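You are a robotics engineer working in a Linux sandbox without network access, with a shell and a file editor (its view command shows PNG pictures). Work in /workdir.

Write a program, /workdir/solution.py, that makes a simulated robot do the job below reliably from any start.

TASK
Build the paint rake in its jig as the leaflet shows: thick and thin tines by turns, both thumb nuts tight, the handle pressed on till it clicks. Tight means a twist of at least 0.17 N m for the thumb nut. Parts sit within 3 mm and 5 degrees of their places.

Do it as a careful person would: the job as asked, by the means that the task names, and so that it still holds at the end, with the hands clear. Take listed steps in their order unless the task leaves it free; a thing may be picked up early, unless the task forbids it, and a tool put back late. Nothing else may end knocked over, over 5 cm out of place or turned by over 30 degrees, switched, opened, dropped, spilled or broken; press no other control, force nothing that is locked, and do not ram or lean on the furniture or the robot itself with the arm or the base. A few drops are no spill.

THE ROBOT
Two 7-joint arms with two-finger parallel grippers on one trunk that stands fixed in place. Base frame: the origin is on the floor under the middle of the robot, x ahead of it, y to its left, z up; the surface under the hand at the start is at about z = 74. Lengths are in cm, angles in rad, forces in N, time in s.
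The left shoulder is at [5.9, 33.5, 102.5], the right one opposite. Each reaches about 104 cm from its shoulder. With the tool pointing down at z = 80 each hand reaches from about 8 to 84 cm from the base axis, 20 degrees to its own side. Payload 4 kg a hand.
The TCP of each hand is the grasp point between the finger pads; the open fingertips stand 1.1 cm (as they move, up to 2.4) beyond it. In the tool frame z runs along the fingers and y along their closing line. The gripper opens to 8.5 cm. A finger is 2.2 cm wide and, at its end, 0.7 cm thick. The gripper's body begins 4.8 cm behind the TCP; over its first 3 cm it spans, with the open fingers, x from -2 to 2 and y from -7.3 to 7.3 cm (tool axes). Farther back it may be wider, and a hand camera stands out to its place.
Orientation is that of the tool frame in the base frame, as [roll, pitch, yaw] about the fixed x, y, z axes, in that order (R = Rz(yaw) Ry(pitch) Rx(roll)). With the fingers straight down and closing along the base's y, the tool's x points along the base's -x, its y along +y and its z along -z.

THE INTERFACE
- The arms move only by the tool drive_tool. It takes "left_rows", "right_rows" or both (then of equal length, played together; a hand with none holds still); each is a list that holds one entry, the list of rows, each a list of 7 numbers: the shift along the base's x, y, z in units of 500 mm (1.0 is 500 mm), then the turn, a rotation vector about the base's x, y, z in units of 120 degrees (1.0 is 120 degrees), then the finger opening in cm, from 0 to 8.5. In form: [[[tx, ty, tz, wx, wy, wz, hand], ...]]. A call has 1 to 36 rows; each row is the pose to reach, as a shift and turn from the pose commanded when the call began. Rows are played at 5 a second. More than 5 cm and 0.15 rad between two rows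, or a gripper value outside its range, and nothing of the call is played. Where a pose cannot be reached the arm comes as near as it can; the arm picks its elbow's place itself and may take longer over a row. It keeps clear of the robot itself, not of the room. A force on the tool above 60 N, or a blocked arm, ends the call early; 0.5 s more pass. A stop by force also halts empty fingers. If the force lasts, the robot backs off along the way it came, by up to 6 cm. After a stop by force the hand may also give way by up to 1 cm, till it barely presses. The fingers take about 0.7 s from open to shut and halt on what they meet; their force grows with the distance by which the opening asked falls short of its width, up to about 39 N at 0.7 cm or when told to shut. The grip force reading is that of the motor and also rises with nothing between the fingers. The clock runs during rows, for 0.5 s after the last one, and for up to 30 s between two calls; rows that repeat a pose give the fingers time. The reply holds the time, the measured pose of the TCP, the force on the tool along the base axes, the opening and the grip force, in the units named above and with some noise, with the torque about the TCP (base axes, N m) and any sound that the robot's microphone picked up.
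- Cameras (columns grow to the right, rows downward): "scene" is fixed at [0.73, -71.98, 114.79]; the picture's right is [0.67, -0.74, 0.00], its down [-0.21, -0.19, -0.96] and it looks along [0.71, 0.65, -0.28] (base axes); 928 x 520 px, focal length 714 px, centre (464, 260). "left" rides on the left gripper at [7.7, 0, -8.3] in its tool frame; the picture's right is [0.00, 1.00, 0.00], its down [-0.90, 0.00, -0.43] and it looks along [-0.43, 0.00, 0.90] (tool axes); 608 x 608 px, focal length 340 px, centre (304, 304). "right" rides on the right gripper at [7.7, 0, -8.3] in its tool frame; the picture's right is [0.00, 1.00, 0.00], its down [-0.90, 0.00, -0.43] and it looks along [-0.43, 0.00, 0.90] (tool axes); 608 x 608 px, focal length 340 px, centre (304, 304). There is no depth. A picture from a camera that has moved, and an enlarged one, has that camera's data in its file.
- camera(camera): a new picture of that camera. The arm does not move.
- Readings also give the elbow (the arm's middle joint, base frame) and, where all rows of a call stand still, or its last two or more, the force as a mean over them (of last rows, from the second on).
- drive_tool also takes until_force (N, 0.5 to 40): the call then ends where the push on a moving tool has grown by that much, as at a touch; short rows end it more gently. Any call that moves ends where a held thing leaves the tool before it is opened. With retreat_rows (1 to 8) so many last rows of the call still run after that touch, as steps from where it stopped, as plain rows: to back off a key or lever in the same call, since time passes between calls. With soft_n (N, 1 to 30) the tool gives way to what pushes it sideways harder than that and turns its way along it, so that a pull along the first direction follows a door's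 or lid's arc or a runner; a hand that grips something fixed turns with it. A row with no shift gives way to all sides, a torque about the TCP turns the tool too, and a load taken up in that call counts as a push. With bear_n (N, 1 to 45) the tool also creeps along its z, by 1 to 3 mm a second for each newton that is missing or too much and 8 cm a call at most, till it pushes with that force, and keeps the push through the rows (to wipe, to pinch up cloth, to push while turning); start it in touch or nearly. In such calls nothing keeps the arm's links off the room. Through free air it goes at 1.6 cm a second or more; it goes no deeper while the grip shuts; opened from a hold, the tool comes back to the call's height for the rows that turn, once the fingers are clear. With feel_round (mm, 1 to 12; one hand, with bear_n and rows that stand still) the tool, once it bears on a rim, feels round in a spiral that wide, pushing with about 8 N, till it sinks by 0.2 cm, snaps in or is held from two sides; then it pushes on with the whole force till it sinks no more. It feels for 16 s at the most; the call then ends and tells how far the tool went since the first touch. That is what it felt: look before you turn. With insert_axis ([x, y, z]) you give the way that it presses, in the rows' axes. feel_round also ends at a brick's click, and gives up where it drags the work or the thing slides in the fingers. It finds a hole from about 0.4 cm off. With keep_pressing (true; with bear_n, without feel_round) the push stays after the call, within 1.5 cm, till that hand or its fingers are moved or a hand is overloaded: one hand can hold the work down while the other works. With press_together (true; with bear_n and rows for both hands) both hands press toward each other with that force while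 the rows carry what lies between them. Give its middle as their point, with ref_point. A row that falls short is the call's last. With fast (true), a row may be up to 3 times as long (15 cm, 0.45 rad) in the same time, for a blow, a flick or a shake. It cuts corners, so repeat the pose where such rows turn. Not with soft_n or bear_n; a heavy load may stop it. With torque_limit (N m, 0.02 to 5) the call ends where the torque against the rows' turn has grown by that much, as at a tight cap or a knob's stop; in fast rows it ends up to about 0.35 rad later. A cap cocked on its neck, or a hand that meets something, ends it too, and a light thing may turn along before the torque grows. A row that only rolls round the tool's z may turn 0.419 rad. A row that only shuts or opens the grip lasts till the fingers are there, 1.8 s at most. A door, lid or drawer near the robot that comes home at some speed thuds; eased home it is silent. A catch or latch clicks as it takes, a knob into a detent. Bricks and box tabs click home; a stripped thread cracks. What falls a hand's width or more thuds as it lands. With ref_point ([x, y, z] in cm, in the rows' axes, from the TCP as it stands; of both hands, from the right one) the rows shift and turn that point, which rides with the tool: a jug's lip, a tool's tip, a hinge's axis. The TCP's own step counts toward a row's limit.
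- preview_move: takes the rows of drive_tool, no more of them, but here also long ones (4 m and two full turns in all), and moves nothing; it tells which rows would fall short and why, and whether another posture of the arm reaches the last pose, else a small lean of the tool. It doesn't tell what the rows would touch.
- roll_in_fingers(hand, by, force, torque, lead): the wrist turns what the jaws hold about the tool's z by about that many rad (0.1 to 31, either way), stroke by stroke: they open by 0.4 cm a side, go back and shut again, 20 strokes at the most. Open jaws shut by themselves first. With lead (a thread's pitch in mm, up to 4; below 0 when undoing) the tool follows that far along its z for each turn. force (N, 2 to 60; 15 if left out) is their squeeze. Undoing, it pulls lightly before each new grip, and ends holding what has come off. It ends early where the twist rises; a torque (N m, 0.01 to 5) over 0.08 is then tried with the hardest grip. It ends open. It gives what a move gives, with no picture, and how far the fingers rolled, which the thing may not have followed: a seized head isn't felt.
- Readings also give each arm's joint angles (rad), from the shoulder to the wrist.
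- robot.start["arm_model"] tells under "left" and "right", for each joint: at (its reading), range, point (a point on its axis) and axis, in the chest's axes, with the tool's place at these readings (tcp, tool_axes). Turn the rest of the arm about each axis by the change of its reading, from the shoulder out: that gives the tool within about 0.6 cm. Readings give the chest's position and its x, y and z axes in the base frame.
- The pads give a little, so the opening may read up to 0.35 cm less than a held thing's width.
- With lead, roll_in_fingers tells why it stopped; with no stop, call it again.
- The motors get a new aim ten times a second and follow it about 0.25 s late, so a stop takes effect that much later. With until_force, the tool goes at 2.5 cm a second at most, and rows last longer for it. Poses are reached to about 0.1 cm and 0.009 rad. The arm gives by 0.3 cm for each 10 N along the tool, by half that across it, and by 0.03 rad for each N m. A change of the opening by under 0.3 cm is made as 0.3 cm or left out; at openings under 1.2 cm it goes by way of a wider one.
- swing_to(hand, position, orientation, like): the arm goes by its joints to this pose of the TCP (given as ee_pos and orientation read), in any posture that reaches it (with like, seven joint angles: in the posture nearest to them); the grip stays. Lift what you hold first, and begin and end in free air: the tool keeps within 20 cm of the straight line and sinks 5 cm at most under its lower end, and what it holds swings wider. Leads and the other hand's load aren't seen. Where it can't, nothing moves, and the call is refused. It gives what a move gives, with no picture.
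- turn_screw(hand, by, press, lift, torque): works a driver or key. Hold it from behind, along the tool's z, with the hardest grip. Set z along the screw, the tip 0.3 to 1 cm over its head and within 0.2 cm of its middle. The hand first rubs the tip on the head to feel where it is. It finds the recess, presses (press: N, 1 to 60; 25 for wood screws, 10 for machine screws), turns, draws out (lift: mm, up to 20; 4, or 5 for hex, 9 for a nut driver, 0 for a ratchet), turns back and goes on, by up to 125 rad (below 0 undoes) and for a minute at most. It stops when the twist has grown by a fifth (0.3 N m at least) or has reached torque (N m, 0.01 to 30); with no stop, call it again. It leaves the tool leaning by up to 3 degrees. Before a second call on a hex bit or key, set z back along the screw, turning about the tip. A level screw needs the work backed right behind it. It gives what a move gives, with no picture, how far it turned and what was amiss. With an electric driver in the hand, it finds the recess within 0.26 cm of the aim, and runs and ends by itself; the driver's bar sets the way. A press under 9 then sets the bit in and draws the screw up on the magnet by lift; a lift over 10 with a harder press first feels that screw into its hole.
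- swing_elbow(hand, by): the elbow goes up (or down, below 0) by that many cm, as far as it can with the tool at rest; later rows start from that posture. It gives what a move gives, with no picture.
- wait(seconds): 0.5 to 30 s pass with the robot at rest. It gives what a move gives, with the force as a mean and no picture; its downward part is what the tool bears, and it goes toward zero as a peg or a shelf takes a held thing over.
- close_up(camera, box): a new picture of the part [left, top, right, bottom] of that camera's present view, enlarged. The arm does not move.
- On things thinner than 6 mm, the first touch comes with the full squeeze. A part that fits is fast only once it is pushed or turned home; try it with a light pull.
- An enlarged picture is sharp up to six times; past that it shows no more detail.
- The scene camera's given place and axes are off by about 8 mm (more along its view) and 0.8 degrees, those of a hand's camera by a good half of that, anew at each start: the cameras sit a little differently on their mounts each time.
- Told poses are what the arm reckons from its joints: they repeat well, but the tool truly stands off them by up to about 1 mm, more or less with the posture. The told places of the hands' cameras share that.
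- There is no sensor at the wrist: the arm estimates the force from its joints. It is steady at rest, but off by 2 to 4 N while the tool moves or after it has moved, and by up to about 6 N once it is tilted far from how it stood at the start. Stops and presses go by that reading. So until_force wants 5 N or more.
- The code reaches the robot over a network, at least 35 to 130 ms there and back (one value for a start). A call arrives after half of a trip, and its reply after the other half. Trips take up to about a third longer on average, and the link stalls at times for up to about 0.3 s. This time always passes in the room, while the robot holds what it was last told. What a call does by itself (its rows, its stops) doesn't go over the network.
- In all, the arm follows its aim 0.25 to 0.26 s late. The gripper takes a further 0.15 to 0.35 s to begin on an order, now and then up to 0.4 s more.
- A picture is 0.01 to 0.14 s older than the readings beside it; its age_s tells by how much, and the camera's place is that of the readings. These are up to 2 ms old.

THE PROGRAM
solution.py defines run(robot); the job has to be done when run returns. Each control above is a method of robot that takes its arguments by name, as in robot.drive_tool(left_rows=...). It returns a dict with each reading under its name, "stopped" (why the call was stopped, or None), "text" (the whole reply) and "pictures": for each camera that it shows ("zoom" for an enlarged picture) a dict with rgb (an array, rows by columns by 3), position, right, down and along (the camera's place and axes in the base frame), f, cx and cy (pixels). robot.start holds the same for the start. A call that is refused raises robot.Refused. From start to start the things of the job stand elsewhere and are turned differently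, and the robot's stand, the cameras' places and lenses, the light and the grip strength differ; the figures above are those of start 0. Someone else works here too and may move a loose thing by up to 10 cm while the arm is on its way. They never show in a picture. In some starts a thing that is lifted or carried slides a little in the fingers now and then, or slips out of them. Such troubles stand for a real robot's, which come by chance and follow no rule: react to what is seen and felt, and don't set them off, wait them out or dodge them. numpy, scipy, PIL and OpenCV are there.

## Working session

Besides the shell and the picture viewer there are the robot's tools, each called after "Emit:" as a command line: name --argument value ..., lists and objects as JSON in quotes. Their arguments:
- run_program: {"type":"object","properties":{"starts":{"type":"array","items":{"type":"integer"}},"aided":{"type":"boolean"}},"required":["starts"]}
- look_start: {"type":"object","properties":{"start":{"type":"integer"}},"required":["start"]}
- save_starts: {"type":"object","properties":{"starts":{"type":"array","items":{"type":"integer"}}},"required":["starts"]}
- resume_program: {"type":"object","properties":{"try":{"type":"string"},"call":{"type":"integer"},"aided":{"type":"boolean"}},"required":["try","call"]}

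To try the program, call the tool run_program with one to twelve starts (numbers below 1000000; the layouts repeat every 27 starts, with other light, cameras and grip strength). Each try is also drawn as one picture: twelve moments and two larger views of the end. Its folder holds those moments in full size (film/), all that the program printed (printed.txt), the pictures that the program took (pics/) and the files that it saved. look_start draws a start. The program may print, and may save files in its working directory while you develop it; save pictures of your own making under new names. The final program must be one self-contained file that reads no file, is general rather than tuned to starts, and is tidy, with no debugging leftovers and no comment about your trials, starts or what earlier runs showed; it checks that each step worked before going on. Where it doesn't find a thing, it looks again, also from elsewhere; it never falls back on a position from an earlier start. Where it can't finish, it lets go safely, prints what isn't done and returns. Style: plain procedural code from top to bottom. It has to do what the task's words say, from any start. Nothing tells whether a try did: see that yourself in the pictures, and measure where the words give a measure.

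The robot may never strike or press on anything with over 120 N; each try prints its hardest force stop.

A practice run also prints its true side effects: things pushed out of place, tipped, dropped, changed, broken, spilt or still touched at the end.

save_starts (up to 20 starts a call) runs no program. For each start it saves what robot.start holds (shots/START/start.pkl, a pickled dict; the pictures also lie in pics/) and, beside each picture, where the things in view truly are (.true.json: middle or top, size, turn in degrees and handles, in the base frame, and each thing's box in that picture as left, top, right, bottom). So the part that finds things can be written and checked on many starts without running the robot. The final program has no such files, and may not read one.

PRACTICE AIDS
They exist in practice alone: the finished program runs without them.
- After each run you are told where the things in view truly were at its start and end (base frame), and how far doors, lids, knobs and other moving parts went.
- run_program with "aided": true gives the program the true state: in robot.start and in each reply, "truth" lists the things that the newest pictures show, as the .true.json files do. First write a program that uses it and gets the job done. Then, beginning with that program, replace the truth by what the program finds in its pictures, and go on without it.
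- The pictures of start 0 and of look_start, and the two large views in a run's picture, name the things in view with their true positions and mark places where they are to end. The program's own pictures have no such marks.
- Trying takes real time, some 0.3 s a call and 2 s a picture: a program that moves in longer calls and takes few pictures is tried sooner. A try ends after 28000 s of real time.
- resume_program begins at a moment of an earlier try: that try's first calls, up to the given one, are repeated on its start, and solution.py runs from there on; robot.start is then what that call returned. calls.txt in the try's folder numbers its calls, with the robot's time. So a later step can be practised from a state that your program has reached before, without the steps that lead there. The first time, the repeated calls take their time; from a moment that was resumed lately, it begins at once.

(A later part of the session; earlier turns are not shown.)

```bash
cd /workdir; cat src/00_head.py src/10_motion.py src/20_camera.py
```

```text
"""Build the paint rake in its jig: spine, thick tines, thin tines, clamp bar, thumb nuts, handle."""

from itertools import product

import cv2
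import numpy as np
from scipy import ndimage
from scipy.optimize import least_squares
from scipy.spatial.transform import Rotation


# ---------------------------------------------------------------- small helpers

UP = np.array([0.0, 0.0, 1.0])
HANDS = ("left", "right")
SIDE = {"left": 1, "right": -1}
OTHER = {"left": "right", "right": "left"}


class Trouble(Exception):
    """A step could not be finished."""


class Mishap(Exception):
    """One go at a step failed; the step is begun again."""


def unit(v):
    v = np.asarray(v, float)
    return v / np.linalg.norm(v, axis=-1, keepdims=True)


def flat(v):
    return np.array([v[0], v[1], 0.0])


def at_height(p, z):
    return np.array([p[0], p[1], z])


def heading(angle):
    return np.array([np.cos(angle), np.sin(angle), 0.0])


def bearing(v):
    return np.arctan2(v[1], v[0])


def wrap(angle):
    return (angle + np.pi) % (2 * np.pi) - np.pi


def turn(vector):
    return Rotation.from_rotvec(vector).as_matrix()


def turn_between(r_from, r_to):
    return Rotation.from_matrix(r_to @ r_from.T).as_rotvec()


def swing(a, b):
    """The shortest turn that takes the unit vector a to b, as a rotation vector."""
    axis = np.cross(a, b)
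    size = np.linalg.norm(axis)
    return axis / size * np.arctan2(size, np.dot(a, b)) if size > 1e-9 else np.zeros(3)


def angle_between(a, b):
    return np.arccos(np.clip(np.dot(a, b), -1, 1))


def frame(x, z):
    """Right-handed axes with the given z and with x as near to the given one as may be."""
    z = unit(z)
    y = unit(np.cross(z, x))
    return np.column_stack([np.cross(y, z), y, z])


def pointing(yaw, z=-UP):
    """Tool axes: straight down with the camera's side toward yaw, then leant to point along z."""
    return turn(swing(-UP, unit(z))) @ frame(heading(yaw), -UP)


def leaning(toward, angle):
    """The direction that leans from straight down toward a bearing."""
    return heading(toward) * np.sin(angle) - UP * np.cos(angle)


# ---------------------------------------------------------------- the arms

WRIST_LENGTH = 31.0     # from the TCP back to the wrist's middle
ARM_REACH = 72.0        # from the shoulder to the wrist, with a margin
ARM_FOLD = 29.0         # the same with the elbow bent as far as it goes
TWIST_LIMIT = 2.85      # of the last joint, with a margin

robot = None
now = {}                # the newest readings
asked = {}              # the opening that each hand was last told
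shoulder = {}
things = []             # all that is known on the table
mounted = {}            # the parts that are in the jig, by kind and place along it
held = {}               # for a hand that holds something: the thing, and its place and axes in the tool frame


def take_readings(readings):
    now.update({name: value for name, value in readings.items() if name != "pictures"})
    for hand, (thing, grip_p, grip_r) in held.items():
        p, r = tool(hand)
        thing.update(p=p + r @ grip_p, r=r @ grip_r)


def call(control, **arguments):
    try:
        reply = getattr(robot, control)(**arguments)
    except robot.Refused as refusal:
        raise Mishap("a call was refused: %s" % refusal)
    take_readings(reply)
    if control!='camera' and control!='close_up': trace(control,arguments,reply) #D
    for hand in list(held):
        if "left the tool" in (reply["stopped"] or "") or opening(hand) < 0.2:
            raise Mishap("the %s slipped out of the fingers" % held.pop(hand)[0]["kind"])
    return reply


def tool(hand):
    return np.array(now[hand + "_ee_pos"], float), Rotation.from_euler("xyz", now[hand + "_orientation"]).as_matrix()


def opening(hand):
    return now[hand + "_opening"]


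def force(hand):
    return np.array(now[hand + "_ft_force"], float)


def fingertips(gap):
    """How far the fingertips stand beyond the TCP at this opening."""
    return np.interp(gap, [0, 1.2, 2.5, 4, 6, 7.5, 8.5], [2.4, 2.39, 2.33, 2.17, 1.83, 1.43, 1.1])


def stretch(hand, p, r):
    return np.linalg.norm(p - WRIST_LENGTH * r[:, 2] - shoulder[hand])


def twist(hand, p, r):
    """The tool's roll, counted from the posture in which the last joint is at mid-range."""
    arm = p - WRIST_LENGTH * r[:, 2] - shoulder[hand]
    across = np.cross(UP, arm)
    neutral = frame(np.cross(r[:, 2], across), r[:, 2])
    return np.arctan2(-r[:, 0] @ neutral[:, 1], r[:, 0] @ neutral[:, 0])


def reachable(hand, p, r):
    return ARM_FOLD < stretch(hand, p, r) < ARM_REACH and abs(twist(hand, p, r)) < TWIST_LIMIT


def row(shift, rotation, gap):
    return [*(np.asarray(shift) / 50), *(np.asarray(rotation) / np.radians(120)), float(gap)]


def drive(hand, shift=(0, 0, 0), rotation=(0, 0, 0), step=3.0, rest=0, **options):
    """One straight move from the pose last commanded, in rows of at most step cm."""
    shift, rotation = np.array(shift, float), np.array(rotation, float)
    n = min(int(max(np.linalg.norm(shift) / step, np.linalg.norm(rotation) / 0.12)) + 1, 36 - rest)
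    rows = [row(shift * k, rotation * k, asked[hand]) for k in np.minimum(np.arange(1, n + rest + 1) / n, 1)]
    return call("drive_tool", **{hand + "_rows": [rows]}, **options)


def set_fingers(hand, gap):
    asked[hand] = gap
    drive(hand)
    for _ in range(4):
        before = opening(hand)
        if abs(before - gap) < 0.2:
            break
        drive(hand)
        if abs(opening(hand) - before) < 0.05:
            break
    return opening(hand)


def path_between(hand, p0, r0, p, r, step):
    """Poses on a straight line to (p, r), rolling the way that keeps the last joint in range."""
    start = twist(hand, p0, r0)
    if np.allclose(r0, tool(hand)[1], atol=0.05):
        joint = -SIDE[hand] * now[hand + "_joint angles"][6]
        start = joint + wrap(start - joint)
    lean = swing(r0[:, 2], r[:, 2])
    roll = -turn_between(turn(lean) @ r0, r) @ r[:, 2]
    if np.linalg.norm(lean) > 0.05 or abs(roll) > 0.3:
        angle = start
        for k in np.linspace(0, 1, 21)[1:]:
            rk = turn(lean * k) @ r0 @ turn(-UP * roll * k)
            angle += wrap(twist(hand, p0 + (p - p0) * k, rk) - angle)
        roll -= 2 * np.pi * np.round(angle / (2 * np.pi))
    n = int(max(np.linalg.norm(p - p0) / step, (np.linalg.norm(lean) + abs(roll)) / 0.14)) + 1
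    return [(p0 + (p - p0) * k, turn(lean * k) @ r0 @ turn(-UP * roll * k)) for k in np.arange(1, n + 1) / n]


def go(hand, p, r=None, gap=None, step=4.0):
    """Move the tool straight to a pose; tells whether it got there."""
    p = np.asarray(p, float)
    r = tool(hand)[1] if r is None else r
    if gap is not None:
        asked[hand] = gap
    poses = [tool(hand)] + path_between(hand, *tool(hand), p, r, step)
    for first in range(0, len(poses) - 1, 20):
        p0, r0 = poses[first]
        rows = [row(pk - p0, turn_between(r0, rk), asked[hand]) for pk, rk in poses[first + 1:first + 21]]
        if call("drive_tool", **{hand + "_rows": [rows]})["stopped"]:
            return False
    p1, r1 = tool(hand)
    return np.linalg.norm(p1 - p) < 0.6 and np.linalg.norm(turn_between(r1, r)) < 0.05


def settle(hand, p, r, points=((0, 0, 0),), within=0.05, tries=8):
    """Nudge the tool till the given points of its frame are where the pose (p, r) has them."""
    points = np.array(points, float)
    for k in range(tries + 1):
        p1, r1 = tool(hand)
        miss = np.linalg.norm(((p1 - p) + points @ (r1 - r).T) * [1, 1, 0.4], axis=1).max()
        if miss < within * (1 + 0.08 * k) or k == tries:
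            return miss
        rotation = turn_between(r1, r)
        middle = points.mean(axis=0)
        gain = 1.0 if miss > 0.2 else 0.7
        drive(hand, gain * (p + r @ middle - p1 - turn(rotation) @ r1 @ middle), gain * rotation)


# ---------------------------------------------------------------- the hand cameras

CAMERA_PLACE = np.array([7.7, 0.0, -8.3])       # in the tool frame
PICTURE = 608
mount = {hand: np.zeros(6) for hand in HANDS}   # shift and turn of each camera from where it is said to be
told_mount = {}                                 # each camera's told place and axes on the tool, and the told places' bias
table = {"z": 74.0}
table_tint = {}                                 # the table's colour as each camera sees it


def gripper_boxes(gap):
    """The gripper's shape in the tool frame, as rows of [low corner, high corner]."""
    tip, half = fingertips(gap), gap / 2
    finger = [((-1.1, half, tip - 3.8), (1.1, half + 0.75, tip)),
              ((-1.1, half + 0.7, tip - 3.8), (1.1, half + 1.5, tip - 0.9)),
              ((-1.4, half, tip - 6.5), (1.4, half + 3.1, tip - 3.3)),
              ((-2.0, half + 0.3, -9.0), (2.0, 6.4 + gap / 9, tip - 5.6))]
    mirrored = [((lo[0], -hi[1], lo[2]), (hi[0], -lo[1], hi[2])) for lo, hi in finger]
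    body = [((-2.0, -4.5, -9.0), (2.0, 4.5, -4.8)), ((-3.8, -4.5, -15.0), (3.8, 4.5, -7.0))]
    return np.array(finger + mirrored + body)


def aim_view(view, offset):
    """Set a view's place and axes from the told ones and the camera's offset on its mount."""
    view["at"] = view["told_at"] + view["told_axes"] @ offset[:3]
    view["axes"] = view["told_axes"] @ turn(offset[3:])
    return view


def as_view(hand, shot):
    """A picture with its camera's pose. That pose is newer than the arm's last readings, so it replaces them."""
    view = {"hand": hand, "rgb": shot["rgb"], "f": shot["f"], "middle": np.array([shot["cx"], shot["cy"]]) - 0.5,
            "told_at": np.array(shot["position"], float), "blurred": {},
            "told_axes": Rotation.from_matrix(np.column_stack([shot["right"], shot["down"], shot["along"]])).as_matrix()}
    if hand in told_mount:
        place, axes, bias = told_mount[hand]
        view["told_at"] -= bias
        r = view["told_axes"] @ axes.T
        take_readings({hand + "_ee_pos": view["told_at"] - r @ place,
                       hand + "_orientation": Rotation.from_matrix(r).as_euler("xyz")})
    view.update(tool=tool(hand), gap=opening(hand), moving=[hand_body(*tool(OTHER[hand]), opening(OTHER[hand]))])
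    if hand in held:
        view["moving"].append(dict(held[hand][0]))
    return aim_view(view, mount[hand])


def tie_to_tool(hand, views):
    """Split the told camera places into a place on the tool and a level bias, and take the bias off."""
    terms = np.vstack([np.hstack([view["tool"][1], np.eye(3)[:, :2]]) for view in views])
    solved = np.linalg.lstsq(terms, np.concatenate([view["told_at"] - view["tool"][0] for view in views]), rcond=None)[0]
    axes = Rotation.from_matrix([view["tool"][1].T @ view["told_axes"] for view in views]).mean().as_matrix()
    told_mount[hand] = solved[:3], axes, flat(solved[3:])
    for view in views:
        view["told_at"] -= flat(solved[3:])
        aim_view(view, mount[hand])


def picture(hand):
    return as_view(hand, call("camera", camera=hand)["pictures"][hand])


def enlarged(hand, points, margin=1.0):
    """A picture of the part of the view that holds these points."""
    p, r = tool(hand)
    place, axes, _ = told_mount[hand]
    view = aim_view({"told_at": p + r @ place, "told_axes": r @ axes, "middle": PICTURE / 2,
                     "f": robot.start["pictures"][hand]["f"]}, mount[hand])
    points = np.atleast_2d(points)
    depth = np.maximum(depth_of(view, points), 3)
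    uv = np.clip(project(view, points), 0, PICTURE)
    half = int(max(np.ptp(uv, axis=0).max() / 2 + margin * view["f"] / depth.min(), PICTURE / 12 + 1))
    if half > 0.42 * PICTURE:
        return picture(hand)
    u, v = np.clip((uv.min(axis=0) + uv.max(axis=0)) / 2, half, PICTURE - half).astype(int).tolist()
    return as_view(hand, call("close_up", camera=hand, box=[u - half, v - half, u + half, v + half])["pictures"]["zoom"])


def depth_of(view, points):
    return (points - view["at"]) @ view["axes"][:, 2]


def project(view, points):
    q = (points - view["at"]) @ view["axes"]
    return q[..., :2] / np.maximum(q[..., 2:], 0.5) * view["f"] + view["middle"]


def rays(view, uv):
    flat_uv = (uv - view["middle"]) / view["f"]
    return unit(np.concatenate([flat_uv, np.ones_like(flat_uv[..., :1])], axis=-1) @ view["axes"].T)


def in_sight(view, points, margin=0.1):
    """Which points lie inside the picture and are not hidden by the gripper."""
    uv = project(view, points)
    seen = (depth_of(view, points) > 3) & (uv > 3).all(axis=-1) & (uv < PICTURE - 4).all(axis=-1)
    p, r = view["tool"]
    eye = (view["at"] - p) @ r
    line = ((points - view["at"]) @ r).astype(np.float32) + 1e-6
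    for low, high in gripper_boxes(view["gap"]):
        a, b = (low - margin - eye) / line, (high + margin - eye) / line
        enter, leave = np.minimum(a, b).max(axis=-1), np.maximum(a, b).min(axis=-1)
        seen &= (enter > leave) | (enter > 1) | (leave < 0)
    return seen


def blurred(view, sigma):
    sigma = round(sigma, 1)
    if sigma not in view["blurred"]:
        view["blurred"][sigma] = cv2.GaussianBlur(view["rgb"].astype(np.float32), (0, 0), sigma)
    return view["blurred"][sigma]


def sample(view, uv, sigma=0.7):
    uv = uv.astype(np.float32)
    return cv2.remap(blurred(view, sigma), uv[..., 0], uv[..., 1], cv2.INTER_LINEAR, borderMode=cv2.BORDER_REPLICATE)


def level_grid(middle, half, step):
    ticks = np.arange(-half, half + 1) * step
    x, y = np.meshgrid(ticks, ticks)
    return np.dstack([x, y, np.zeros_like(x)]) + middle


def viewpoint(hand, target, distance, yaw, z=-UP, slant=0.25):
    """A tool pose that has the target at that distance from the camera, slant rad off the tool's axis."""
    sight = np.array([-np.sin(slant), 0, np.cos(slant)])
    outward = bearing(target - shoulder[hand])
    for lean in np.arange(0, 0.9, 0.05):
        r = turn(swing(-UP, leaning(outward, lean))) @ pointing(yaw, z)
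        p = target - r @ (CAMERA_PLACE + distance * sight)
        if stretch(hand, p, r) < ARM_REACH - 3:
            break
    return p, r


def match_patch(view, template, point, reach, least):
    """Where in the view a level patch round the point looks like the template, or None."""
    step = 0.07
    area = sample(view, project(view, level_grid(point, len(template) // 2 + reach, step)))
    score = cv2.matchTemplate(area, template, cv2.TM_CCOEFF_NORMED)
    v, u = np.unravel_index(score.argmax(), score.shape)
    if score[v, u] < least or min(u, v) == 0 or max(u, v) == 2 * reach:
        return None
    q = score[v - 1:v + 2, u - 1:u + 2].astype(float)
    slope = np.array([q[1, 2] - q[1, 0], q[2, 1] - q[0, 1]]) / 2
    mixed = (q[2, 2] + q[0, 0] - q[0, 2] - q[2, 0]) / 4
    curve = np.array([[q[1, 2] + q[1, 0] - 2 * q[1, 1], mixed], [mixed, q[2, 1] + q[0, 1] - 2 * q[1, 1]]])
    if np.linalg.eigvalsh(curve)[1] > -0.003:
        return None
    shift = np.array([u, v]) - reach - np.linalg.solve(curve, slope)
    return project(view, point + np.append(shift * step, 0))


def landmarks(views, middle):
    """Corners and spots near table height, each with the view that shows it."""
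    grid = level_grid(middle, 300, 0.1)
    marks = []
    for view in views[::2]:
        grey = cv2.GaussianBlur(sample(view, project(view, grid)).mean(axis=2), (0, 0), 1.2)
        mask = cv2.erode(in_sight(view, grid).astype(np.uint8), np.ones((21, 21)))
        corners = cv2.goodFeaturesToTrack(grey, 70, 0.01, 12, mask=mask, blockSize=9)
        for u, v in [] if corners is None else corners[:, 0].astype(int):
            if all(np.linalg.norm(grid[v, u] - point) > 1 for point, _ in marks):
                marks.append((grid[v, u], view))
    return marks


def calibrate(hand, views, middle):
    """Find how the camera sits on its mount from landmarks seen in several views; gives the landmarks."""
    marks = landmarks(views, middle)
    offset = mount[hand].copy()
    for reach, least in ((22, 0.85), (6, 0.93), (3, 0.95)):
        uv, weight = np.zeros((len(marks), len(views), 2)), np.zeros((len(marks), len(views)))
        seen = [in_sight(view, np.array([point for point, _ in marks]), 0.4) for view in views]
        for i, (point, source) in enumerate(marks):
            template = sample(source, project(source, level_grid(point, 11, 0.07)))
            for k, view in enumerate(views):
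                found = match_patch(view, template, point, reach, least) if seen[k][i] else None
                if found is not None:
                    uv[i, k], weight[i, k] = found, 1
        good = weight.sum(axis=1) >= 3
        log('  cal',hand,len(views),'marks',len(marks),'good',good.sum(),'obs',weight[good].sum()) #D
        if good.sum() < 10:
            return None
        uv, weight, marks = uv[good], weight[good], [mark for mark, keep in zip(marks, good) if keep]

        def misses(trial):
            eyes = np.array([aim_view(view, trial)["at"] for view in views])
            lines = np.stack([rays(view, uv[:, k]) for k, view in enumerate(views)], axis=1)
            across = (np.eye(3) - lines[..., :, None] * lines[..., None, :]) * weight[..., None, None]
            points = np.linalg.solve(across.sum(axis=1), (across @ eyes[..., None]).sum(axis=1))[..., 0]
            return np.cross(points[:, None] - eyes, lines), points

        for scale in (0.2, 0.05, 0.03):
            offset = least_squares(lambda trial: misses(trial)[0][weight > 0].ravel(), offset, loss="cauchy",
                                   f_scale=scale, x_scale=[1, 1, 1, 0.02, 0.02, 0.02]).x
            miss, points = misses(offset)
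            miss = np.linalg.norm(miss, axis=2)
            weight = (weight > 0) / (1 + (miss / (3 * scale)) ** 2)
        marks = [(point, source) for point, (_, source) in zip(points, marks)]
    log('  cal',hand,offset[:3],np.degrees(offset[3:]),'miss',np.percentile(miss[weight>0],[50,90]).round(3).tolist(),'z',np.percentile(points[:,2],[10,25,50,75])) #D
    if np.median(miss[weight > 0]) > 0.08:
        return None
    mount[hand] = offset
    return points
```

```bash
cd /workdir; cat src/22_shapes.py src/23_fit.py src/24_search.py
```

```text
# ---------------------------------------------------------------- the shapes of the parts
# A shape is a table of edge points (place, tangent, the two faces' normals, smooth or sharp)
# and a list of solids (low corner, high corner, round or square), both in the part's own frame.

def block(low, high):
    low, high, axes = np.array(low, float), np.array(high, float), np.eye(3)
    edges = []
    for i, j, k in ((0, 1, 2), (1, 2, 0), (2, 0, 1)):
        n = int(2.5 * np.sqrt(high[i] - low[i]) + (high[i] - low[i]) / 3) + 1
        for along in low[i] + (np.arange(n) + 0.5) / n * (high[i] - low[i]):
            for a, side_j in ((low[j], -1), (high[j], 1)):
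                for b, side_k in ((low[k], -1), (high[k], 1)):
                    point = along * axes[i] + a * axes[j] + b * axes[k]
                    edges.append([*point, *axes[i], *(side_j * axes[j]), *(side_k * axes[k]), 0])
    return {"edges": np.array(edges), "solids": [(low, high, False)]}


def rim(x, radius, z, first, second, smooth=False):
    """Edge points of a level circle between two faces, whose normals are given as (outward, upward)."""
    edges = []
    for out in map(heading, np.linspace(0, 2 * np.pi, int(18 + 16 * radius), endpoint=False)):
        edges.append([*([x, 0, z] + radius * out), *np.cross(UP, out),
                      *(first[0] * out + first[1] * UP), *(second[0] * out + second[1] * UP), smooth])
    return edges


def hole(x, radius, z, facing):
    return {"edges": np.array(rim(x, radius, z, (0, facing), (0, facing))), "solids": []}


def lathe(x, profile):
    """A turned shape about an upright axis; the profile lists (radius, z) from the bottom up."""
    profile = np.array(profile, float)
    slopes = unit(np.diff(profile, axis=0))
    normals = np.vstack([(0, -1), slopes[:, ::-1] * [1, -1], (0, 1)])
    edges, solids = [], []
    for (radius, z), below, above in zip(profile, normals, normals[1:]):
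        edges += rim(x, radius, z, below, above, smooth=below[0] * above[0] != 0)
    for start, end, slope, normal in zip(profile, profile[1:], slopes, normals[1:]):
        radius, length = min(start[0], end[0]), end[1] - start[1]
        if length < 0.3:
            continue
        solids.append((np.array([x - radius, -radius, start[1]]), np.array([x + radius, radius, end[1]]), True))
        n = int(length / 0.3) + 1
        for radius, z in start + np.outer((np.arange(n) + 0.5) / n, end - start):
            for angle in np.arange(36) * np.pi / 18:
                out, before, after = heading(angle), heading(angle - np.pi / 36), heading(angle + np.pi / 36)
                edges.append([*([x, 0, z] + radius * out), *(slope[0] * out + slope[1] * UP),
                              *(normal[0] * before + normal[1] * UP), *(normal[0] * after + normal[1] * UP), 1])
    return {"edges": np.array(edges), "solids": solids}


def joined(*pieces):
    return {"edges": np.vstack([piece["edges"] for piece in pieces if len(piece["edges"])]),
            "solids": [solid for piece in pieces for solid in piece["solids"]]}


def jig_post(end):
    def piece(low, high):
        return block(*np.sort(np.array([low, high]) * [end, 1, 1], axis=0))

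    def wall(low, high):
        edges = piece(low, high)["edges"]
        return {"edges": edges[edges[:, 2] == POCKET_TOP], "solids": piece(low, high)["solids"]}

    return joined(piece((9.27, -2.18, 1.1), (12.72, 2.18, POCKET_FLOOR)),
                  wall((9.7, 1.55, POCKET_FLOOR), (11.88, 2.2, POCKET_TOP)),
                  wall((9.7, -2.2, POCKET_FLOOR), (11.88, -1.55, POCKET_TOP)),
                  wall((12.08, -2.2, POCKET_FLOOR), (12.72, 2.2, POCKET_TOP)))


def tine(radius):
    return lathe(0, [(0.09, -4.0), (radius, -3.1), (radius, 0), (0.62, 0), (0.62, 0.93), (0.565, 1.0)])


CORNERS = np.array(list(np.ndindex(2, 2, 2)))
POCKET_FLOOR, POCKET_TOP = 5.8, 6.6
STUDS = (-10.2, 10.2)
HOLES = {"thick": (-7.2, -2.4, 2.4, 7.2), "thin": (-4.8, 0.0, 4.8)}
BORE = {"thick": 0.385, "thin": 0.23}
SHAPES = {
    "jig": joined(block((-13.48, -3.96, 0.1), (13.48, 3.96, 1.1)), jig_post(1), jig_post(-1)),
    "spine": joined(block((-11.78, -1.29, 0), (11.78, 1.29, 1.4)),
                    *[lathe(x, [(0.28, 1.4), (0.28, 4.4), (0.205, 4.5)]) for x in STUDS],
                    *[hole(x, BORE[kind], z, facing) for kind in HOLES for x in HOLES[kind]
                      for z, facing in ((0, -1), (1.4, 1))]),
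    "thick": tine(0.358),
    "thin": tine(0.204),
    "clamp": joined(block((-11.77, -1.28, 0.02), (11.77, 1.28, 0.99)), lathe(0, [(0.39, 1.0), (0.39, 2.29), (0.28, 2.4)]),
                    *[hole(x, 0.39, z, facing) for x in STUDS for z, facing in ((0, -1), (1.0, 1))]),
    "nut": joined(lathe(0, [(1.158, 0), (1.235, 0.085), (1.235, 1.115), (1.158, 1.2)]), hole(0, 0.333, 0, -1), hole(0, 0.333, 1.2, 1)),
    "handle": joined(lathe(0, [(1.38, 0), (1.38, 1.7), (1.05, 2.65), (1.33, 4.3), (1.33, 7.1), (0.97, 7.8)]),
                     hole(0, 0.55, 0, -1)),
    "board": block((-13, -10, 0), (13, 10, 0.9)),
    "rack": joined(block((-11, -8.5, 0), (11, 8.5, 0.9)), dict(block((-9.4, -5, 0.9), (9.4, 5, 5.1)), edges=[])),
    "leaflet": block((-21.5, 0, 0), (21.5, 8, 28.2)),
}


def part(kind, p, r):
    return {"kind": kind, "p": np.array(p, float), "r": r, "score": 0.0}


def place_of(thing, points):
    """Points of a thing's own frame, in the base frame."""
    return thing["p"] + np.asarray(points, float) @ thing["r"].T


def own(thing, points):
    return (points - thing["p"]) @ thing["r"]


# ---------------------------------------------------------------- fitting a shape to pictures

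FREE = (3, 3, 3, 0.5, 0.5, 0.5)                 # how far a pose may be off: along and about three axes
ON_TABLE = (3, 3, 0.1, 0.003, 0.003, 0.5)


def hidden_by(thing, eye, points):
    """Which points the thing hides from the eye."""
    eye, lines = own(thing, eye), (points - eye) @ thing["r"] + 1e-9
    hidden = np.zeros(len(points), bool)
    for low, high, is_round in SHAPES[thing["kind"]]["solids"]:
        a, b = (low + 0.02 - eye) / lines, (high - 0.02 - eye) / lines
        enter, leave = np.minimum(a, b).max(axis=1), np.maximum(a, b).min(axis=1)
        if is_round:
            offset, run = (eye - (low + high) / 2)[:2], lines[:, :2]
            length = (run ** 2).sum(axis=1)
            nearest = -run @ offset / length
            chord = nearest ** 2 - (offset @ offset - ((high[0] - low[0]) / 2 - 0.02) ** 2) / length
            half = np.sign(chord) * np.sqrt(abs(chord))
            enter, leave = np.maximum(enter, nearest - half), np.minimum(leave, nearest + half)
        hidden |= (enter < leave) & (enter < 1) & (leave > 0)
    return hidden


def visible_edges(thing, view, others):
    """The thing's edge points that the view shows, and their tangents."""
    edges = SHAPES[thing["kind"]]["edges"]
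    sight = own(thing, view["at"]) - edges[:, :3]
    first, second = (sight * edges[:, 6:9]).sum(axis=1) > 0, (sight * edges[:, 9:12]).sum(axis=1) > 0
    edges = edges[np.where(edges[:, 12] > 0, first != second, first | second)]
    points, tangents = place_of(thing, edges[:, :3]), edges[:, 3:6] @ thing["r"].T
    seen = in_sight(view, points, 0.05) & (abs((unit(points - view["at"]) * tangents).sum(axis=1)) < 0.97)
    for other in [thing, *others, *view["moving"]] if seen.any() else []:
        seen &= ~hidden_by(other, view["at"], points)
    return points[seen], tangents[seen]


def edge_profiles(thing, view, others, reach):
    """For each visible edge point: how it moves with the pose, and the picture's edges across it (cm)."""
    points, tangents = visible_edges(thing, view, others)
    if len(points) < 4:
        return None
    normals = unit(np.cross(tangents, points - view["at"]))
    uv = project(view, points)
    along = unit(project(view, points + 0.01 * tangents) - uv)
    across = along[:, ::-1] * [1, -1]
    scale = ((project(view, points + 0.01 * normals) - uv) * across).sum(axis=1) / 0.01
    pixel = 1 / np.median(abs(scale))
    step = max(reach, 4 * pixel) / 12
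    offsets = np.arange(-14, 15) * step
    line = uv[:, None] + (scale[:, None] * offsets)[..., None] * across[:, None]
    sigma = float(np.clip(np.round(1.4 * step / pixel) / 2, 0.7, 2.5))
    colour = sum(sample(view, line + shift * sigma * along[:, None], sigma) for shift in (-2, 0, 2)) / 3
    change = (colour[:, 2:] - colour[:, :-2]) / (colour.mean(axis=1, keepdims=True) + 20)
    grey = change.mean(axis=2, keepdims=True)
    strength = np.sqrt(grey[..., 0] ** 2 + 2 * ((change - grey) ** 2).sum(axis=2)) * max(sigma, 1.2) * pixel / step
    before, here, after = strength[:, :-2], strength[:, 1:-1], strength[:, 2:]
    peak = (here > before) & (here >= after)
    places = offsets[2:-2] + step * np.where(peak, (after - before) / (2 * (2 * here - before - after) + 1e-9), 0)
    rival = ndimage.maximum_filter1d(here, 2 * int(max(4 * pixel / step, 4)) + 1, axis=1)
    return (np.hstack([normals, np.cross(points - thing["p"], normals)]), places,
            peak * here ** 2 / (here ** 2 + 0.05 ** 2 + (0.3 * rival) ** 2), np.full(len(points), 0.012 + 0.4 * pixel))


def best_leap(motion, places, strength, stiffness, axes, reach):
    """Of many trial changes of the pose, the one that brings most edge points near an edge."""
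    extent = (motion ** 2).mean(axis=0).reshape(2, 3).sum(axis=1).repeat(3) * [1, 1, 1, 8, 8, 8]
    spread = np.linalg.inv(stiffness + np.diag(extent) / (0.45 * reach) ** 2)
    nearness = np.zeros((len(motion), 31), np.float32)
    point, peak = np.nonzero(strength * (abs(places) < 1.2 * reach))
    nearness[point, np.round(places[point, peak] / (0.1 * reach)).astype(int) + 15] = strength[point, peak]
    nearness = cv2.GaussianBlur(nearness, (9, 1), 1.5)
    directions = np.kron(np.eye(2), axes).T
    batches = [np.random.default_rng(0).normal(size=(200, 6)) @ np.linalg.cholesky(spread).T]
    batches += [np.outer(np.linspace(-3, 3, 25), d / np.sqrt(d @ np.linalg.solve(spread, d))) for d in directions] * 2
    change = np.zeros(6)
    for batch in batches:
        trials = np.vstack([change, change + batch])
        tick = np.round(trials @ motion.T / (0.1 * reach)).clip(-15, 15).astype(int) + 15
        change = trials[(nearness[np.arange(len(motion)), tick].sum(axis=1) - (trials @ stiffness * trials).sum(axis=1) / 4).argmax()]
    return change


def fit(thing, views, reach, slack=FREE, axes=np.eye(3), others=()):
    """The thing moved so that its edges lie on those in the views, with the share that do as its score.

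    Edges are sought within reach cm; slack says how far the pose may be off along and about the axes."""
    start, thing = thing, dict(thing, score=0.0)
    stiffness = np.kron(np.eye(2), axes) @ np.diag(np.array(slack, float) ** -2) @ np.kron(np.eye(2), axes.T)
    for reach in [r for r in (reach, reach / 2, reach / 4) if r > 0.15] + [0.12, 0.1]:
        found = [f for f in (edge_profiles(thing, view, others, reach) for view in views) if f]
        if not found:
            return dict(start, score=0.0)
        motion, places, strength, noise = (np.concatenate(column) for column in zip(*found))
        so_far = np.concatenate([thing["p"] - start["p"], turn_between(start["r"], thing["r"])])
        change = best_leap(motion, places, strength, stiffness, thing["r"], reach) if reach > 0.15 else np.zeros(6)
        each = np.arange(len(places))
        for width in reach * np.array([0.4, 0.4, 0.3, 0.3, 0.2, 0.2]):
            spread = np.hypot(width, noise)
            appeal = strength / (1 + ((places - (motion @ change)[:, None]) / spread[:, None]) ** 2) ** 2
            best = appeal.argmax(axis=1)
            weight = appeal[each, best] / spread ** 2 / 4
            change = np.linalg.solve(motion.T * weight @ motion + stiffness,
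                                     motion.T * weight @ places[each, best] - stiffness @ so_far)
        thing.update(p=thing["p"] + change[:3], r=turn(change[3:]) @ thing["r"])
    close = abs(places - (motion @ change)[:, None]) < 2 * noise[:, None] + 0.01
    thing.update(score=(strength * close).max(axis=1).sum() / (len(places) + 5), count=len(places))
    return thing


# ---------------------------------------------------------------- finding things by colour and outline

# The bounds of each kind's colour against the table's: log red/green, log green/blue, log brightness.
COLOURS = {
    "jig": ((-9, -0.9, -9), (-0.27, -0.15, 0.3)),
    "board": ((-0.09, -0.02, 0.13), (0.05, 0.3, 9)),
    "rack": ((-0.09, -0.02, 0.13), (0.07, 0.4, 9)),
    "leaflet": ((-0.3, -0.35, 0.1), (-0.1, -0.1, 9)),
    "spine": ((0.045, 0.05, -0.9), (0.35, 0.6, 9)),
    "clamp": ((-0.07, -9, -9), (9, -0.5, 9)),
    "handle": ((0.1, -0.03, -1.2), (0.6, 0.7, 0.05)),
    "nut": ((-0.32, -0.37, -9), (0.08, 0.25, -0.3)),
    "thick": ((-0.15, 0.28, -1.3), (0.3, 9, 9)),
    "thin": ((-0.3, -0.35, -0.7), (-0.06, -0.02, 9)),
}
# How each kind may show from above, the usual way first: length, width, and heights over the table.
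ANY_HEIGHT = (0.5, 1.5, 2.7, 4.1, 5.6, 6.8, 8.0, 9.4, 10.8)
FOOTPRINTS = {
    "jig": [(27, 8, [1.0])],
    "board": [(26, 20, [0.9])],
    "rack": [(22, 17, [0.9])],
    "leaflet": [(42, 3, [1.0])],
    "spine": [(23.6, 2.4, [1.6]), (23.6, 2.4, ANY_HEIGHT[1:7])],
    "clamp": [(23.6, 2.4, [1.4]), (23.6, 2.4, ANY_HEIGHT[1:])],
    "handle": [(7.8, 2.6, [2.0]), (7.8, 2.6, ANY_HEIGHT[1:]), (2.4, 2.4, [7.5, 8.5, 17.0])],
    "nut": [(2.4, 2.4, [1.5]), (2.4, 2.4, ANY_HEIGHT[1:])],
    "thick": [(1.2, 1.2, [6.1, 8.2]), (4.6, 0.6, ANY_HEIGHT[:7])],
    "thin": [(1.2, 1.2, [6.1, 8.2]), (4.6, 0.4, ANY_HEIGHT[:7])],
}
STANDS = ("board", "rack", "jig")
BARS = ("spine", "clamp")
MIDDLE = {"spine": 0.7, "clamp": 0.5, "nut": 0.6, "handle": 3.9, "thick": -1.5, "thin": -1.5}
CELL = 0.25
POOR_FIT, GOOD_FIT, SURE_FIT = 0.4, 0.5, 0.7


def tint(colour):
    red, green, blue = np.moveaxis(np.log(colour + 4), -1, 0)
    return np.stack([red - green, green - blue, (red + green + blue) / 3], axis=-1)


def tint_picture(view):
    """The view's colours against the table's, with nan where the gripper is in the way."""
    if "tint" not in view:
        colours = tint(blurred(view, 1.0)) - table_tint[view["hand"]]
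        pixels = np.dstack(np.meshgrid(*[np.arange(1.5, PICTURE, 4)] * 2))
        colours[~in_sight(view, view["at"] + 30 * rays(view, pixels)).repeat(4, axis=0).repeat(4, axis=1)] = np.nan
        bare = colours[np.hypot(colours[..., 0], colours[..., 1]) < 0.04]
        view["tint"] = (colours - [0, 0, np.median(bare[:, 2]) if len(bare) > 5000 else 0]).astype(np.float32)
    return view["tint"]


def top_view(views, grid, others):
    """The colours that most of the views see at the points of a level grid, looking past the other things."""
    height, layers = grid[0, 0, 2], []
    for view in views:
        colours = tint_picture(view).copy()
        for other in others + view["moving"][1:]:
            for low, high, _ in SHAPES[other["kind"]]["solids"]:
                box = place_of(other, low + CORNERS * (high - low))
                if box[:, 2].max() > height + 0.6 and depth_of(view, box).min() > 3:
                    box[:, 2] = np.maximum(box[:, 2], height)
                    cv2.fillConvexPoly(colours, cv2.convexHull(project(view, box).astype(np.int32)), (np.nan,) * 3)
        layers.append(cv2.remap(colours, project(view, grid).astype(np.float32), None, cv2.INTER_NEAREST,
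                                borderValue=(np.nan,) * 3))
    layers = np.sort(layers, axis=0)
    count = np.isfinite(layers).sum(axis=0, keepdims=True)
    return np.nan_to_num(np.take_along_axis(layers, count // 2, 0) + np.take_along_axis(layers, (count - 1) // 2, 0))[0] / 2


def likeness(colours, kind):
    low, high = np.float32(COLOURS[kind])
    return np.clip(0.5 + np.minimum(colours - low, high - colours) / np.float32([0.05, 0.08, 0.2]), 0, 1).prod(axis=-1)


def ridges(colours, yaw):
    """From 0 to 1, how far each point of a top view differs in the same way from both sides of a line."""
    u, v = np.round(heading(yaw + np.pi / 2)[:2] / CELL).astype(int)
    both = (colours - np.roll(colours, (v, u), (0, 1))) * (colours - np.roll(colours, (-v, -u), (0, 1)))
    return np.sqrt(np.clip(both @ np.float32([1, 1, 0.1]) / 0.12 ** 2, 0, 1))


def colour_share(thing, views, others):
    """How much of the thing, as the views show it, has its kind's colour."""
    low, high, _ = SHAPES[thing["kind"]]["solids"][-1 if thing["kind"] in BORE else 0]
    points = place_of(thing, low + np.random.default_rng(0).uniform(0.2, 0.8, (40, 3)) * (high - low))
    shares = []
    for view in views:
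        seen = in_sight(view, points, 0.4)
        for other in others:
            seen &= ~hidden_by(other, view["at"], points)
        u, v = project(view, points[seen]).round().astype(int).T
        shares += list(likeness(tint_picture(view)[v, u], thing["kind"]))
    return np.nansum(shares) / (len(shares) + 5)


def spots_at(kind, colours, grid, length, width):
    """Where a top view has a patch of the kind's colour and of that size, as (score, place, bearing)."""
    like = likeness(colours, kind)
    border = 1.0 if length < 5 else 1.5
    offsets = level_grid(np.zeros(3), int((np.hypot(length, width) / 2 + 2 * border) / CELL), CELL)
    yaws = np.arange(0, np.pi, min(1.2 / length, 0.16)) if length > width else [0.0]
    scores = []
    for yaw in yaws:
        u, v = abs(offsets @ heading(yaw)), abs(offsets @ heading(yaw + np.pi / 2))
        outside = np.maximum(u - length / 2, v - width / 2) if length > width else np.hypot(u, v) - width / 2
        inner, ring = outside < 0, (outside > 0.3) & (outside < 0.3 + border)
        scores.append(cv2.filter2D(like * ridges(colours, yaw) if width < 1 else like, -1,
                                   inner / inner.sum() - ring / ring.sum(), borderType=cv2.BORDER_CONSTANT))
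    score, yaw = np.max(scores, axis=0), np.take(yaws, np.argmax(scores, axis=0))
    peaks = (score == ndimage.maximum_filter(score, int(min(width, 6) / CELL) + 4)) & (score > 0.2)
    return list(zip(score[peaks], grid[peaks], yaw[peaks]))


def how_far(point):
    return min(np.linalg.norm(flat(point - shoulder[hand])) for hand in HANDS)


def spots(kind, views, middle, radius, others, footprint):
    """Places and bearings where the kind may be, the likeliest first. A high one needs something to rest on."""
    length, width, heights = footprint
    found, kept = [], []
    for height in heights:
        grid = level_grid(at_height(middle, table["z"] + height), int(radius / CELL), CELL)
        found += spots_at(kind, top_view(views, grid, others), grid, length, width)
    for _, point, yaw in sorted(found, key=lambda spot: -spot[0])[:80]:
        rests = point[2] < table["z"] + 3 or any(
            distance_to(other, point[None]) < (9 if kind == "handle" else length / 2 + 1.5) for other in others)
        if rests and how_far(point) < 101 and all(np.linalg.norm((point - other) * [1, 1, 0.6]) > max(1.0, length / 12) for other, _ in kept):
            kept.append((point, yaw))
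    return kept


def resting_poses(kind, point, yaw, footprint):
    """The ways in which a part with that footprint may rest at the point."""
    length, width, heights = footprint
    level = turn(UP * yaw)
    if kind in STANDS:
        return [part(kind, at_height(point, table["z"]), level)]
    if kind in BARS:
        turns = [level @ turn([0, pitch, 0]) @ turn([roll, 0, 0]) for pitch in ((0, 0.3, -0.3) if len(heights) > 1 else [0])
                 for roll in (0, 1.57, -1.57, 1.9, -1.9, 2.4, -2.4, np.pi)]
    elif kind == "nut":
        turns = [level] + [turn(heading(a) * tilt) for tilt, step in ((0.7, 1.05), (1.57, 0.8)) for a in np.arange(0, 3.1 / tilt * 1.4, step)]
    elif length > width:
        turns = [frame(UP, end * heading(yaw) + rise * UP) for rise in ((0.13, 0.45, -0.2) if kind in BORE else (0, 0.4, -0.4))
                 for end in (1, -1)]
    else:
        return [part(kind, point - UP * (1.0 if kind in BORE else 7.6), level)]
    return [part(kind, point - min(width / 8, 0.3) * UP - MIDDLE[kind] * r[:, 2], r) for r in turns]


def middle_of(thing):
    return place_of(thing, UP * MIDDLE.get(thing["kind"], 0))


def fits_well(thing, margin=0.0):
    """Whether a fit is to be believed. Bright steel mirrors what is round it, so its outline counts for less."""
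    return thing["score"] > GOOD_FIT + margin - 0.09 * (thing["kind"] == "thin")


def could_rest(thing, others):
    """Whether a part in this pose neither floats nor reaches into the table or a stand, other than into a hole."""
    if thing["kind"] in BORE and thing["r"][2, 2] > 0.95:
        neck = place_of(thing, [(0, 0, -0.7)])
        return any(other["kind"] in ("rack", "spine") and distance_to(other, neck) < 0 and abs(own(other, neck)[0, 0]) < 8.5
                   for other in others)
    points = skin(thing)
    ground = np.full(len(points), table["z"])
    for stand in [other for other in others if other["kind"] in STANDS]:
        for low, high, _ in SHAPES[stand["kind"]]["solids"]:
            over = (abs(own(stand, points) - (low + high) / 2) < (high - low) / 2 - 0.4)[:, :2].all(axis=1)
            ground[over] = np.maximum(ground[over], stand["p"][2] + high[2])
    return (ground - points[:, 2]).max() < 0.7 and clearance(thing, others) < 0.8


def best_fit(kind, views, point, yaw, footprint, others):
    """The part as it fits the views best near a spot. One that is far off, or a lying thin tine, is never sure."""
    slack = ON_TABLE if kind in STANDS else (3, 3, 0.3, 0.02, 0.02, 0.5) if footprint[0] < 2 else FREE
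    views = [view for view in views if in_sight(view, point + level_grid(np.zeros(3), 1, footprint[0] / 3)).any()]
    views = sorted(views, key=lambda view: np.linalg.norm(view["at"] - point))[:10]
    reach = 2.4 if kind in STANDS else 0.6 if footprint[0] < 5 else 1.2
    fits = []
    for guess in resting_poses(kind, point, yaw, footprint):
        found = fit(guess, views, reach, slack, others=others)
        fits.append(found if kind in STANDS or could_rest(found, others) else dict(found, score=0.0))
        best = max(fits, key=lambda one: one["score"] - 0.06 * (kind in BARS and one["r"][2, 2] < -0.9))
        if len(fits) % {"nut": 1, "spine": 8, "clamp": 8}.get(kind, 2) == 0 and best["score"] > SURE_FIT + 0.04:
            break
    if best["score"]:
        best = fit(best, views, 0.5, slack, others=others)
    if DEBUG: print('   ',kind,point,round(yaw,2),np.array([f['score'] for f in fits]),round(best['score'],2),round(colour_share(best,views,others),2),middle_of(best)) #D
    if how_far(point) > 80 or kind == "thin" and best["r"][2, 2] < 0.95:
        best["score"] = min(best["score"], SURE_FIT)
    return best if colour_share(best, views, others) > 0.35 else dict(best, score=0.0)


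def is_known(thing, others):
    """Whether a like part among the others already takes this one's place."""
    like = list(BORE) if thing["kind"] in BORE else [thing["kind"]]
    return any(other["kind"] in like and distance_to(other, middle_of(thing)[None]) < 0.2 for other in others)


def search(kind, views, middle, radius, others, count=1):
    """Things of a kind that seem to be within the radius, the best fitting first; ends once count are sure."""
    found = []
    for footprint in FOOTPRINTS[kind]:
        for point, yaw in spots(kind, views, middle, radius, others, footprint)[:count + 5]:
            sure = [thing for thing in found if thing["score"] > SURE_FIT]
            if len(sure) < count and all(distance_to(thing, point[None]) > 0.3 for thing in sure):
                near = [other for other in others + sure if np.linalg.norm(other["p"] - point) < 40]
                thing = best_fit(kind, views, point, yaw, footprint, near)
                if thing["score"] > POOR_FIT and (kind in STANDS or not is_known(thing, others + sure)):
                    found.append(thing)
        if sum(thing["score"] > SURE_FIT for thing in found) >= count:
            break
    return sorted(found, key=lambda thing: -thing["score"])


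def find_leaflet(views):
    """The leaflet, which leans back from the long white line of its foot."""
    for point, yaw in spots("leaflet", views, np.array([75, 0, 0]), 45, [], FOOTPRINTS["leaflet"][0]):
        if abs(np.cos(yaw)) < 0.6:
            level = turn(UP * (yaw - np.pi))
            return [part("leaflet", at_height(point - 1.5 * level[:, 1], table["z"]), level @ turn([-0.3, 0, 0]))]
    return []
DEBUG=0 #D
```

```bash
cd /workdir; cat src/30_clear.py src/35_survey.py
```

```text
# ---------------------------------------------------------------- moving clear of things

CAMERA_AND_WRIST = np.array([((3.8, -2.5, -13.0), (11.0, 2.5, -7.3)), ((-5.5, -5.5, -31.0), (5.5, 5.5, -15.0))])


def all_of(kind):
    return [thing for thing in things if thing["kind"] == kind]


def others_than(*some):
    """The things on the table, without the given ones and without what the hands hold."""
    some += tuple(thing for thing, _, _ in held.values())
    return [thing for thing in things if not any(thing is one for one in some)]


def is_loose(thing):
    return any(thing is other for other in others_than(*mounted.values()))


def hand_body(p, r, gap):
    """A gripper with its camera and wrist, as a thing of its own."""
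    gap = round(gap, 1)
    if gap not in SHAPES:
        SHAPES[gap] = joined(*[block(*box) for box in np.vstack([gripper_boxes(gap), CAMERA_AND_WRIST])])
    return part(gap, p, r)


def skin(thing):
    """Some points on a thing's surface, with all its corners."""
    shape = SHAPES[thing["kind"]]
    if "skin" not in shape:
        corners = [low + CORNERS * (high - low) for low, high, is_round in shape["solids"] if not is_round]
        shape["skin"] = np.vstack([shape["edges"][::len(shape["edges"]) // 250 + 1, :3]] + corners)
    return place_of(thing, shape["skin"])


def distance_to(thing, points):
    """The least distance from the points to the thing, below zero where one is inside."""
    points, least = own(thing, points), np.inf
    for low, high, is_round in SHAPES[thing["kind"]]["solids"]:
        out = abs(points - (low + high) / 2)
        if is_round:
            out[:, :2] = np.column_stack([np.hypot(out[:, 0], out[:, 1]), np.zeros(len(out))])
        out -= (high - low) / 2
        least = min(least, (np.linalg.norm(np.maximum(out, 0), axis=1) + np.minimum(out.max(axis=1), 0)).min())
    return least


def clearance(body, obstacles, enough=1.0, floor=True):
    """How far a body keeps from the obstacles and, with floor, from the table, up to enough."""
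    points = skin(body)
    least = min(enough, points[:, 2].min() - table["z"]) if floor else enough
    for thing in obstacles:
        theirs = skin(thing)
        if least > 0 and (points.min(axis=0) < theirs.max(axis=0) + enough).all() and (
                theirs.min(axis=0) < points.max(axis=0) + enough).all():
            least = min(least, distance_to(thing, points), distance_to(body, theirs))
    return least


def bodies_at(hand, p, r, gap=None):
    """The gripper and what it holds, as they would be at a pose."""
    bodies = [hand_body(p, r, opening(hand) if gap is None else gap)]
    if hand in held:
        thing, grip_p, grip_r = held[hand]
        bodies.append(part(thing["kind"], p + r @ grip_p, r @ grip_r))
    return bodies


def room_at(hand, p, r, gap=None, enough=1.0):
    obstacles = others_than() + bodies_at(OTHER[hand], *tool(OTHER[hand]))
    return min(clearance(body, obstacles, enough) for body in bodies_at(hand, p, r, gap))


def raise_elbow(hand):
    """Keep the elbow up, where it is clear of the walls."""
    p, r = tool(hand)
    along = unit(p - WRIST_LENGTH * r[:, 2] - shoulder[hand])
    out = np.array(now[hand + "_elbow"]) - shoulder[hand]
    out -= along * (out @ along)
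    sunk = np.linalg.norm(out) * np.hypot(*along[:2]) - out[2]
    if sunk > 5:
        call("swing_elbow", hand=hand, by=float(sunk - 1))


def travel(hand, p, r, gap=None, margin=1.5):
    """Go to a pose by the lowest way that keeps clear of everything."""
    p0, r0 = tool(hand)
    wanted = min(room_at(hand, p0, r0, gap, margin), room_at(hand, p, r, gap, margin)) - 0.05
    ways = [[(p, r)]]
    for rise in (0, 2, 5, 9, 14):
        height = max(p0[2], p[2]) + rise
        for back in (0, 8, 16):
            ways.append([(at_height(q, height) - back * unit(flat(q - shoulder[hand])) * (q[0] > 55), s)
                         for q, s in ((p0, r0), (p, r))] + [(p, r)])
    for way in ways:
        poses = [pose for a, b in zip([(p0, r0)] + way, way) for pose in path_between(hand, *a, *b, 1.5)]
        if all(ARM_FOLD - 4 < stretch(hand, *pose) < ARM_REACH + 1 and room_at(hand, *pose, gap, margin) >= wanted
               for pose in poses):
            break
    else:
        raise Mishap("no free way for the %s hand" % hand)
    for q, s in way:
        if np.linalg.norm(q - tool(hand)[0]) > 8:
            raise_elbow(hand)
        if not go(hand, q, s, gap):
            raise Mishap("the %s hand was stopped on its way" % hand)


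# ---------------------------------------------------------------- looking round

NEEDED = {"clamp": 1, "spine": 1, "handle": 1, "nut": 2, "thick": 4, "thin": 3}
EASY_JOINTS = [-0.3, 0.3, -0.1, 1.7, 0.0, 1.2, 1.8]
last_seen = []      # parts that have gone missing, as they last were


def unwind(hand, p, r):
    """Where the shoulder has wound itself up, swing to a pose in the easy posture."""
    if np.abs(now[hand + "_joint angles"])[[0, 2]].max() > 1.4:
        try:
            call("swing_to", hand=hand, position=p.tolist(), like=EASY_JOINTS,
                 orientation=Rotation.from_matrix(r).as_euler("xyz").tolist())
        except Mishap as mishap:
            print("The %s arm keeps its posture: %s" % (hand, mishap))


def park(hand):
    """Take a hand up and out of the way."""
    place, axes = np.array([42, 40 * SIDE[hand], 102]), pointing(-SIDE[hand] * np.pi / 2)
    p, r = tool(hand)
    if np.linalg.norm(p - place) < 1:
        return
    if p[2] < 96 or np.linalg.norm(p - tool(OTHER[hand])[0]) < 15:
        p = p - 5 * r[:, 2]
        go(hand, p)
        back = 8 if stretch(hand, p, r) > ARM_REACH - 8 else 0
        go(hand, at_height(p - back * unit(flat(p - shoulder[hand])), max(p[2], 99)))
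    unwind(hand, place, axes)
    go(hand, place, axes, None if hand in held else 8.5)
    if np.linalg.norm(tool(hand)[0] - place) > 10:
        raise Mishap("the %s hand was stopped on its way" % hand)
    unwind(hand, place, axes)


def park_both():
    for hand in sorted(HANDS, key=lambda hand: hand in held):
        park(hand)


def view_from(hand, target, distance, yaw, z=-UP, radius=None):
    """A picture from about that distance, cut to a radius round the target, as a list that is empty without room."""
    for farther in (0, 5, 10):
        p, r = viewpoint(hand, target, distance + farther, yaw, z, 0.15)
        if reachable(hand, p, r) and room_at(hand, p, r, enough=4) >= 4:
            travel(hand, p, r, margin=3.5)
            return [enlarged(hand, target, radius) if radius else picture(hand)]
    return []


def tour(hand, shift):
    """Pictures of this hand's half of the table from many sides; y and bearings are those of the right hand."""
    stops = [(62, -30, 36, 140, 0, 0), (52, -14, 30, 90, 0, 0), (58, -4, 38, 60, 60, 20), (68, -26, 38, 0, 0, 22),
             (56, -22, 28, -60, 0, 0), (58, -16, 32, -110, 30, 20), (60, -34, 34, -30, -70, 24),
             (48, -12, 30, 20, 170, 14), (64, -22, 34, 110, -30, 24)]
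    mirror = -SIDE[hand]
    views = []
    for x, y, distance, yaw, toward, lean in stops:
        yaw, toward, lean = np.radians([yaw * mirror, toward * mirror, lean])
        views += view_from(hand, np.array([x - shift, y * mirror, table["z"]]), distance, yaw, leaning(toward, lean))
    park(hand)
    return views


def is_set_up():
    return len(table_tint) == len(HANDS)


def set_up_cameras():
    """Find how the cameras sit, the table's colour and its height; gives the pictures taken for that."""
    told_mount.clear()
    park_both()
    views, marks = [], []
    for hand in ("right", "left"):
        own_views = tour(hand, 0)
        tie_to_tool(hand, own_views)
        for shift in (4, 8, None):
            points = calibrate(hand, own_views, np.array([57, 18 * SIDE[hand], table["z"] + 0.3]))
            if points is not None:
                break
            if shift is None:
                raise Trouble("the %s camera finds too few landmarks" % hand)
            own_views += tour(hand, shift)
        grid = level_grid(np.array([55, 15 * SIDE[hand], table["z"]]), 35, 0.8)
        table_tint[hand] = np.median(np.vstack([tint(sample(view, project(view, grid)))[in_sight(view, grid)]
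                                                for view in own_views]), axis=0)
        views += own_views
        marks += list(points[:, 2])
    table["z"] = np.median([z for z in marks if abs(z - table["z"]) < 0.5])
    return views


def move_jig_to(found):
    """Note a new pose of the jig; what is mounted in it goes along."""
    jig = all_of("jig")[0]
    r = frame(found["r"][:, 0] * np.sign(found["r"][:, 0] @ jig["r"][:, 0]), found["r"][:, 2])
    for thing in mounted.values():
        thing.update(p=found["p"] + r @ own(jig, thing["p"]), r=r @ jig["r"].T @ thing["r"])
    jig.update(p=found["p"], r=r)


def look_closer(kind, target, radius):
    """Search a small place in enlarged pictures from several sides; gives the part, if there, as a list."""
    hand = "left" if target[1] > 0 else "right"
    outward = bearing(target - shoulder[hand])
    radius += FOOTPRINTS[kind][-1][0] / 2
    park(OTHER[hand])
    views = [view for side, lean in ((0, 0), (1.6, 0.4), (0, 0.4), (-1.6, 0.4), (3.1, 0.3))
             for view in view_from(hand, target, 24, outward + 0.6 * np.sin(side), leaning(outward + side, lean), radius)]
    park(hand)
    found = search(kind, views, target, radius, others_than()) if len(views) > 1 else []
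    log('  closer',kind,target,radius,len(views),[(t['p'].round(1),round(t['score'],2)) for t in found]); dump_views(views,'close') #D
    return [thing for thing in found[:1] if fits_well(thing, 0.1)]


def missing(kind):
    return NEEDED[kind] - len(all_of(kind))


def take_stock(views):
    """Find the jig, the stands and all loose parts in the views; look closer where one seems to be or last was."""
    middle = np.array([62, -3, 0])
    last_seen.extend(thing for thing in things if thing["kind"] in NEEDED and is_loose(thing))
    things[:] = others_than(*last_seen) + [thing for thing, _, _ in held.values()]
    if not all_of("leaflet"):
        things.extend(find_leaflet(views))
    for kind in STANDS:
        for found in search(kind, views, middle, 55, others_than(*all_of(kind)))[:1]:
            if not fits_well(found):
                continue
            if not all_of(kind):
                things.append(found)
            elif kind == "jig":
                move_jig_to(found)
            else:
                all_of(kind)[0].update(found)
    dump_views(views) #D
    doubts = []
    for kind in filter(missing, NEEDED):
        found = search(kind, views, middle, 55, others_than(), missing(kind))
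        doubts += [(thing, middle_of(thing), 3) for thing in found[:missing(kind) + 2]]
        things.extend(thing for thing in found if thing["score"] > SURE_FIT)
    last_seen[:] = [thing for thing in last_seen if missing(thing["kind"]) and not is_known(thing, things)]
    doubts += [(thing, at_height(middle_of(thing), table["z"] + 2), 12) for thing in last_seen[::-1][:4]]
    looked_at = []
    for thing, place, radius in doubts:
        if missing(thing["kind"]) and not is_known(thing, things + looked_at):
            things.extend(look_closer(thing["kind"], place, radius))
            looked_at.append(thing)
    for t in things: log('  stock',t['kind'],t['p'],t['r'][:,2],'yaw%.0f'%np.degrees(bearing(t['r'][:,0])),'s%.2f'%t['score']) #D


def look_round(shift):
    park_both()
    take_stock(tour("right", shift) + tour("left", shift))
```

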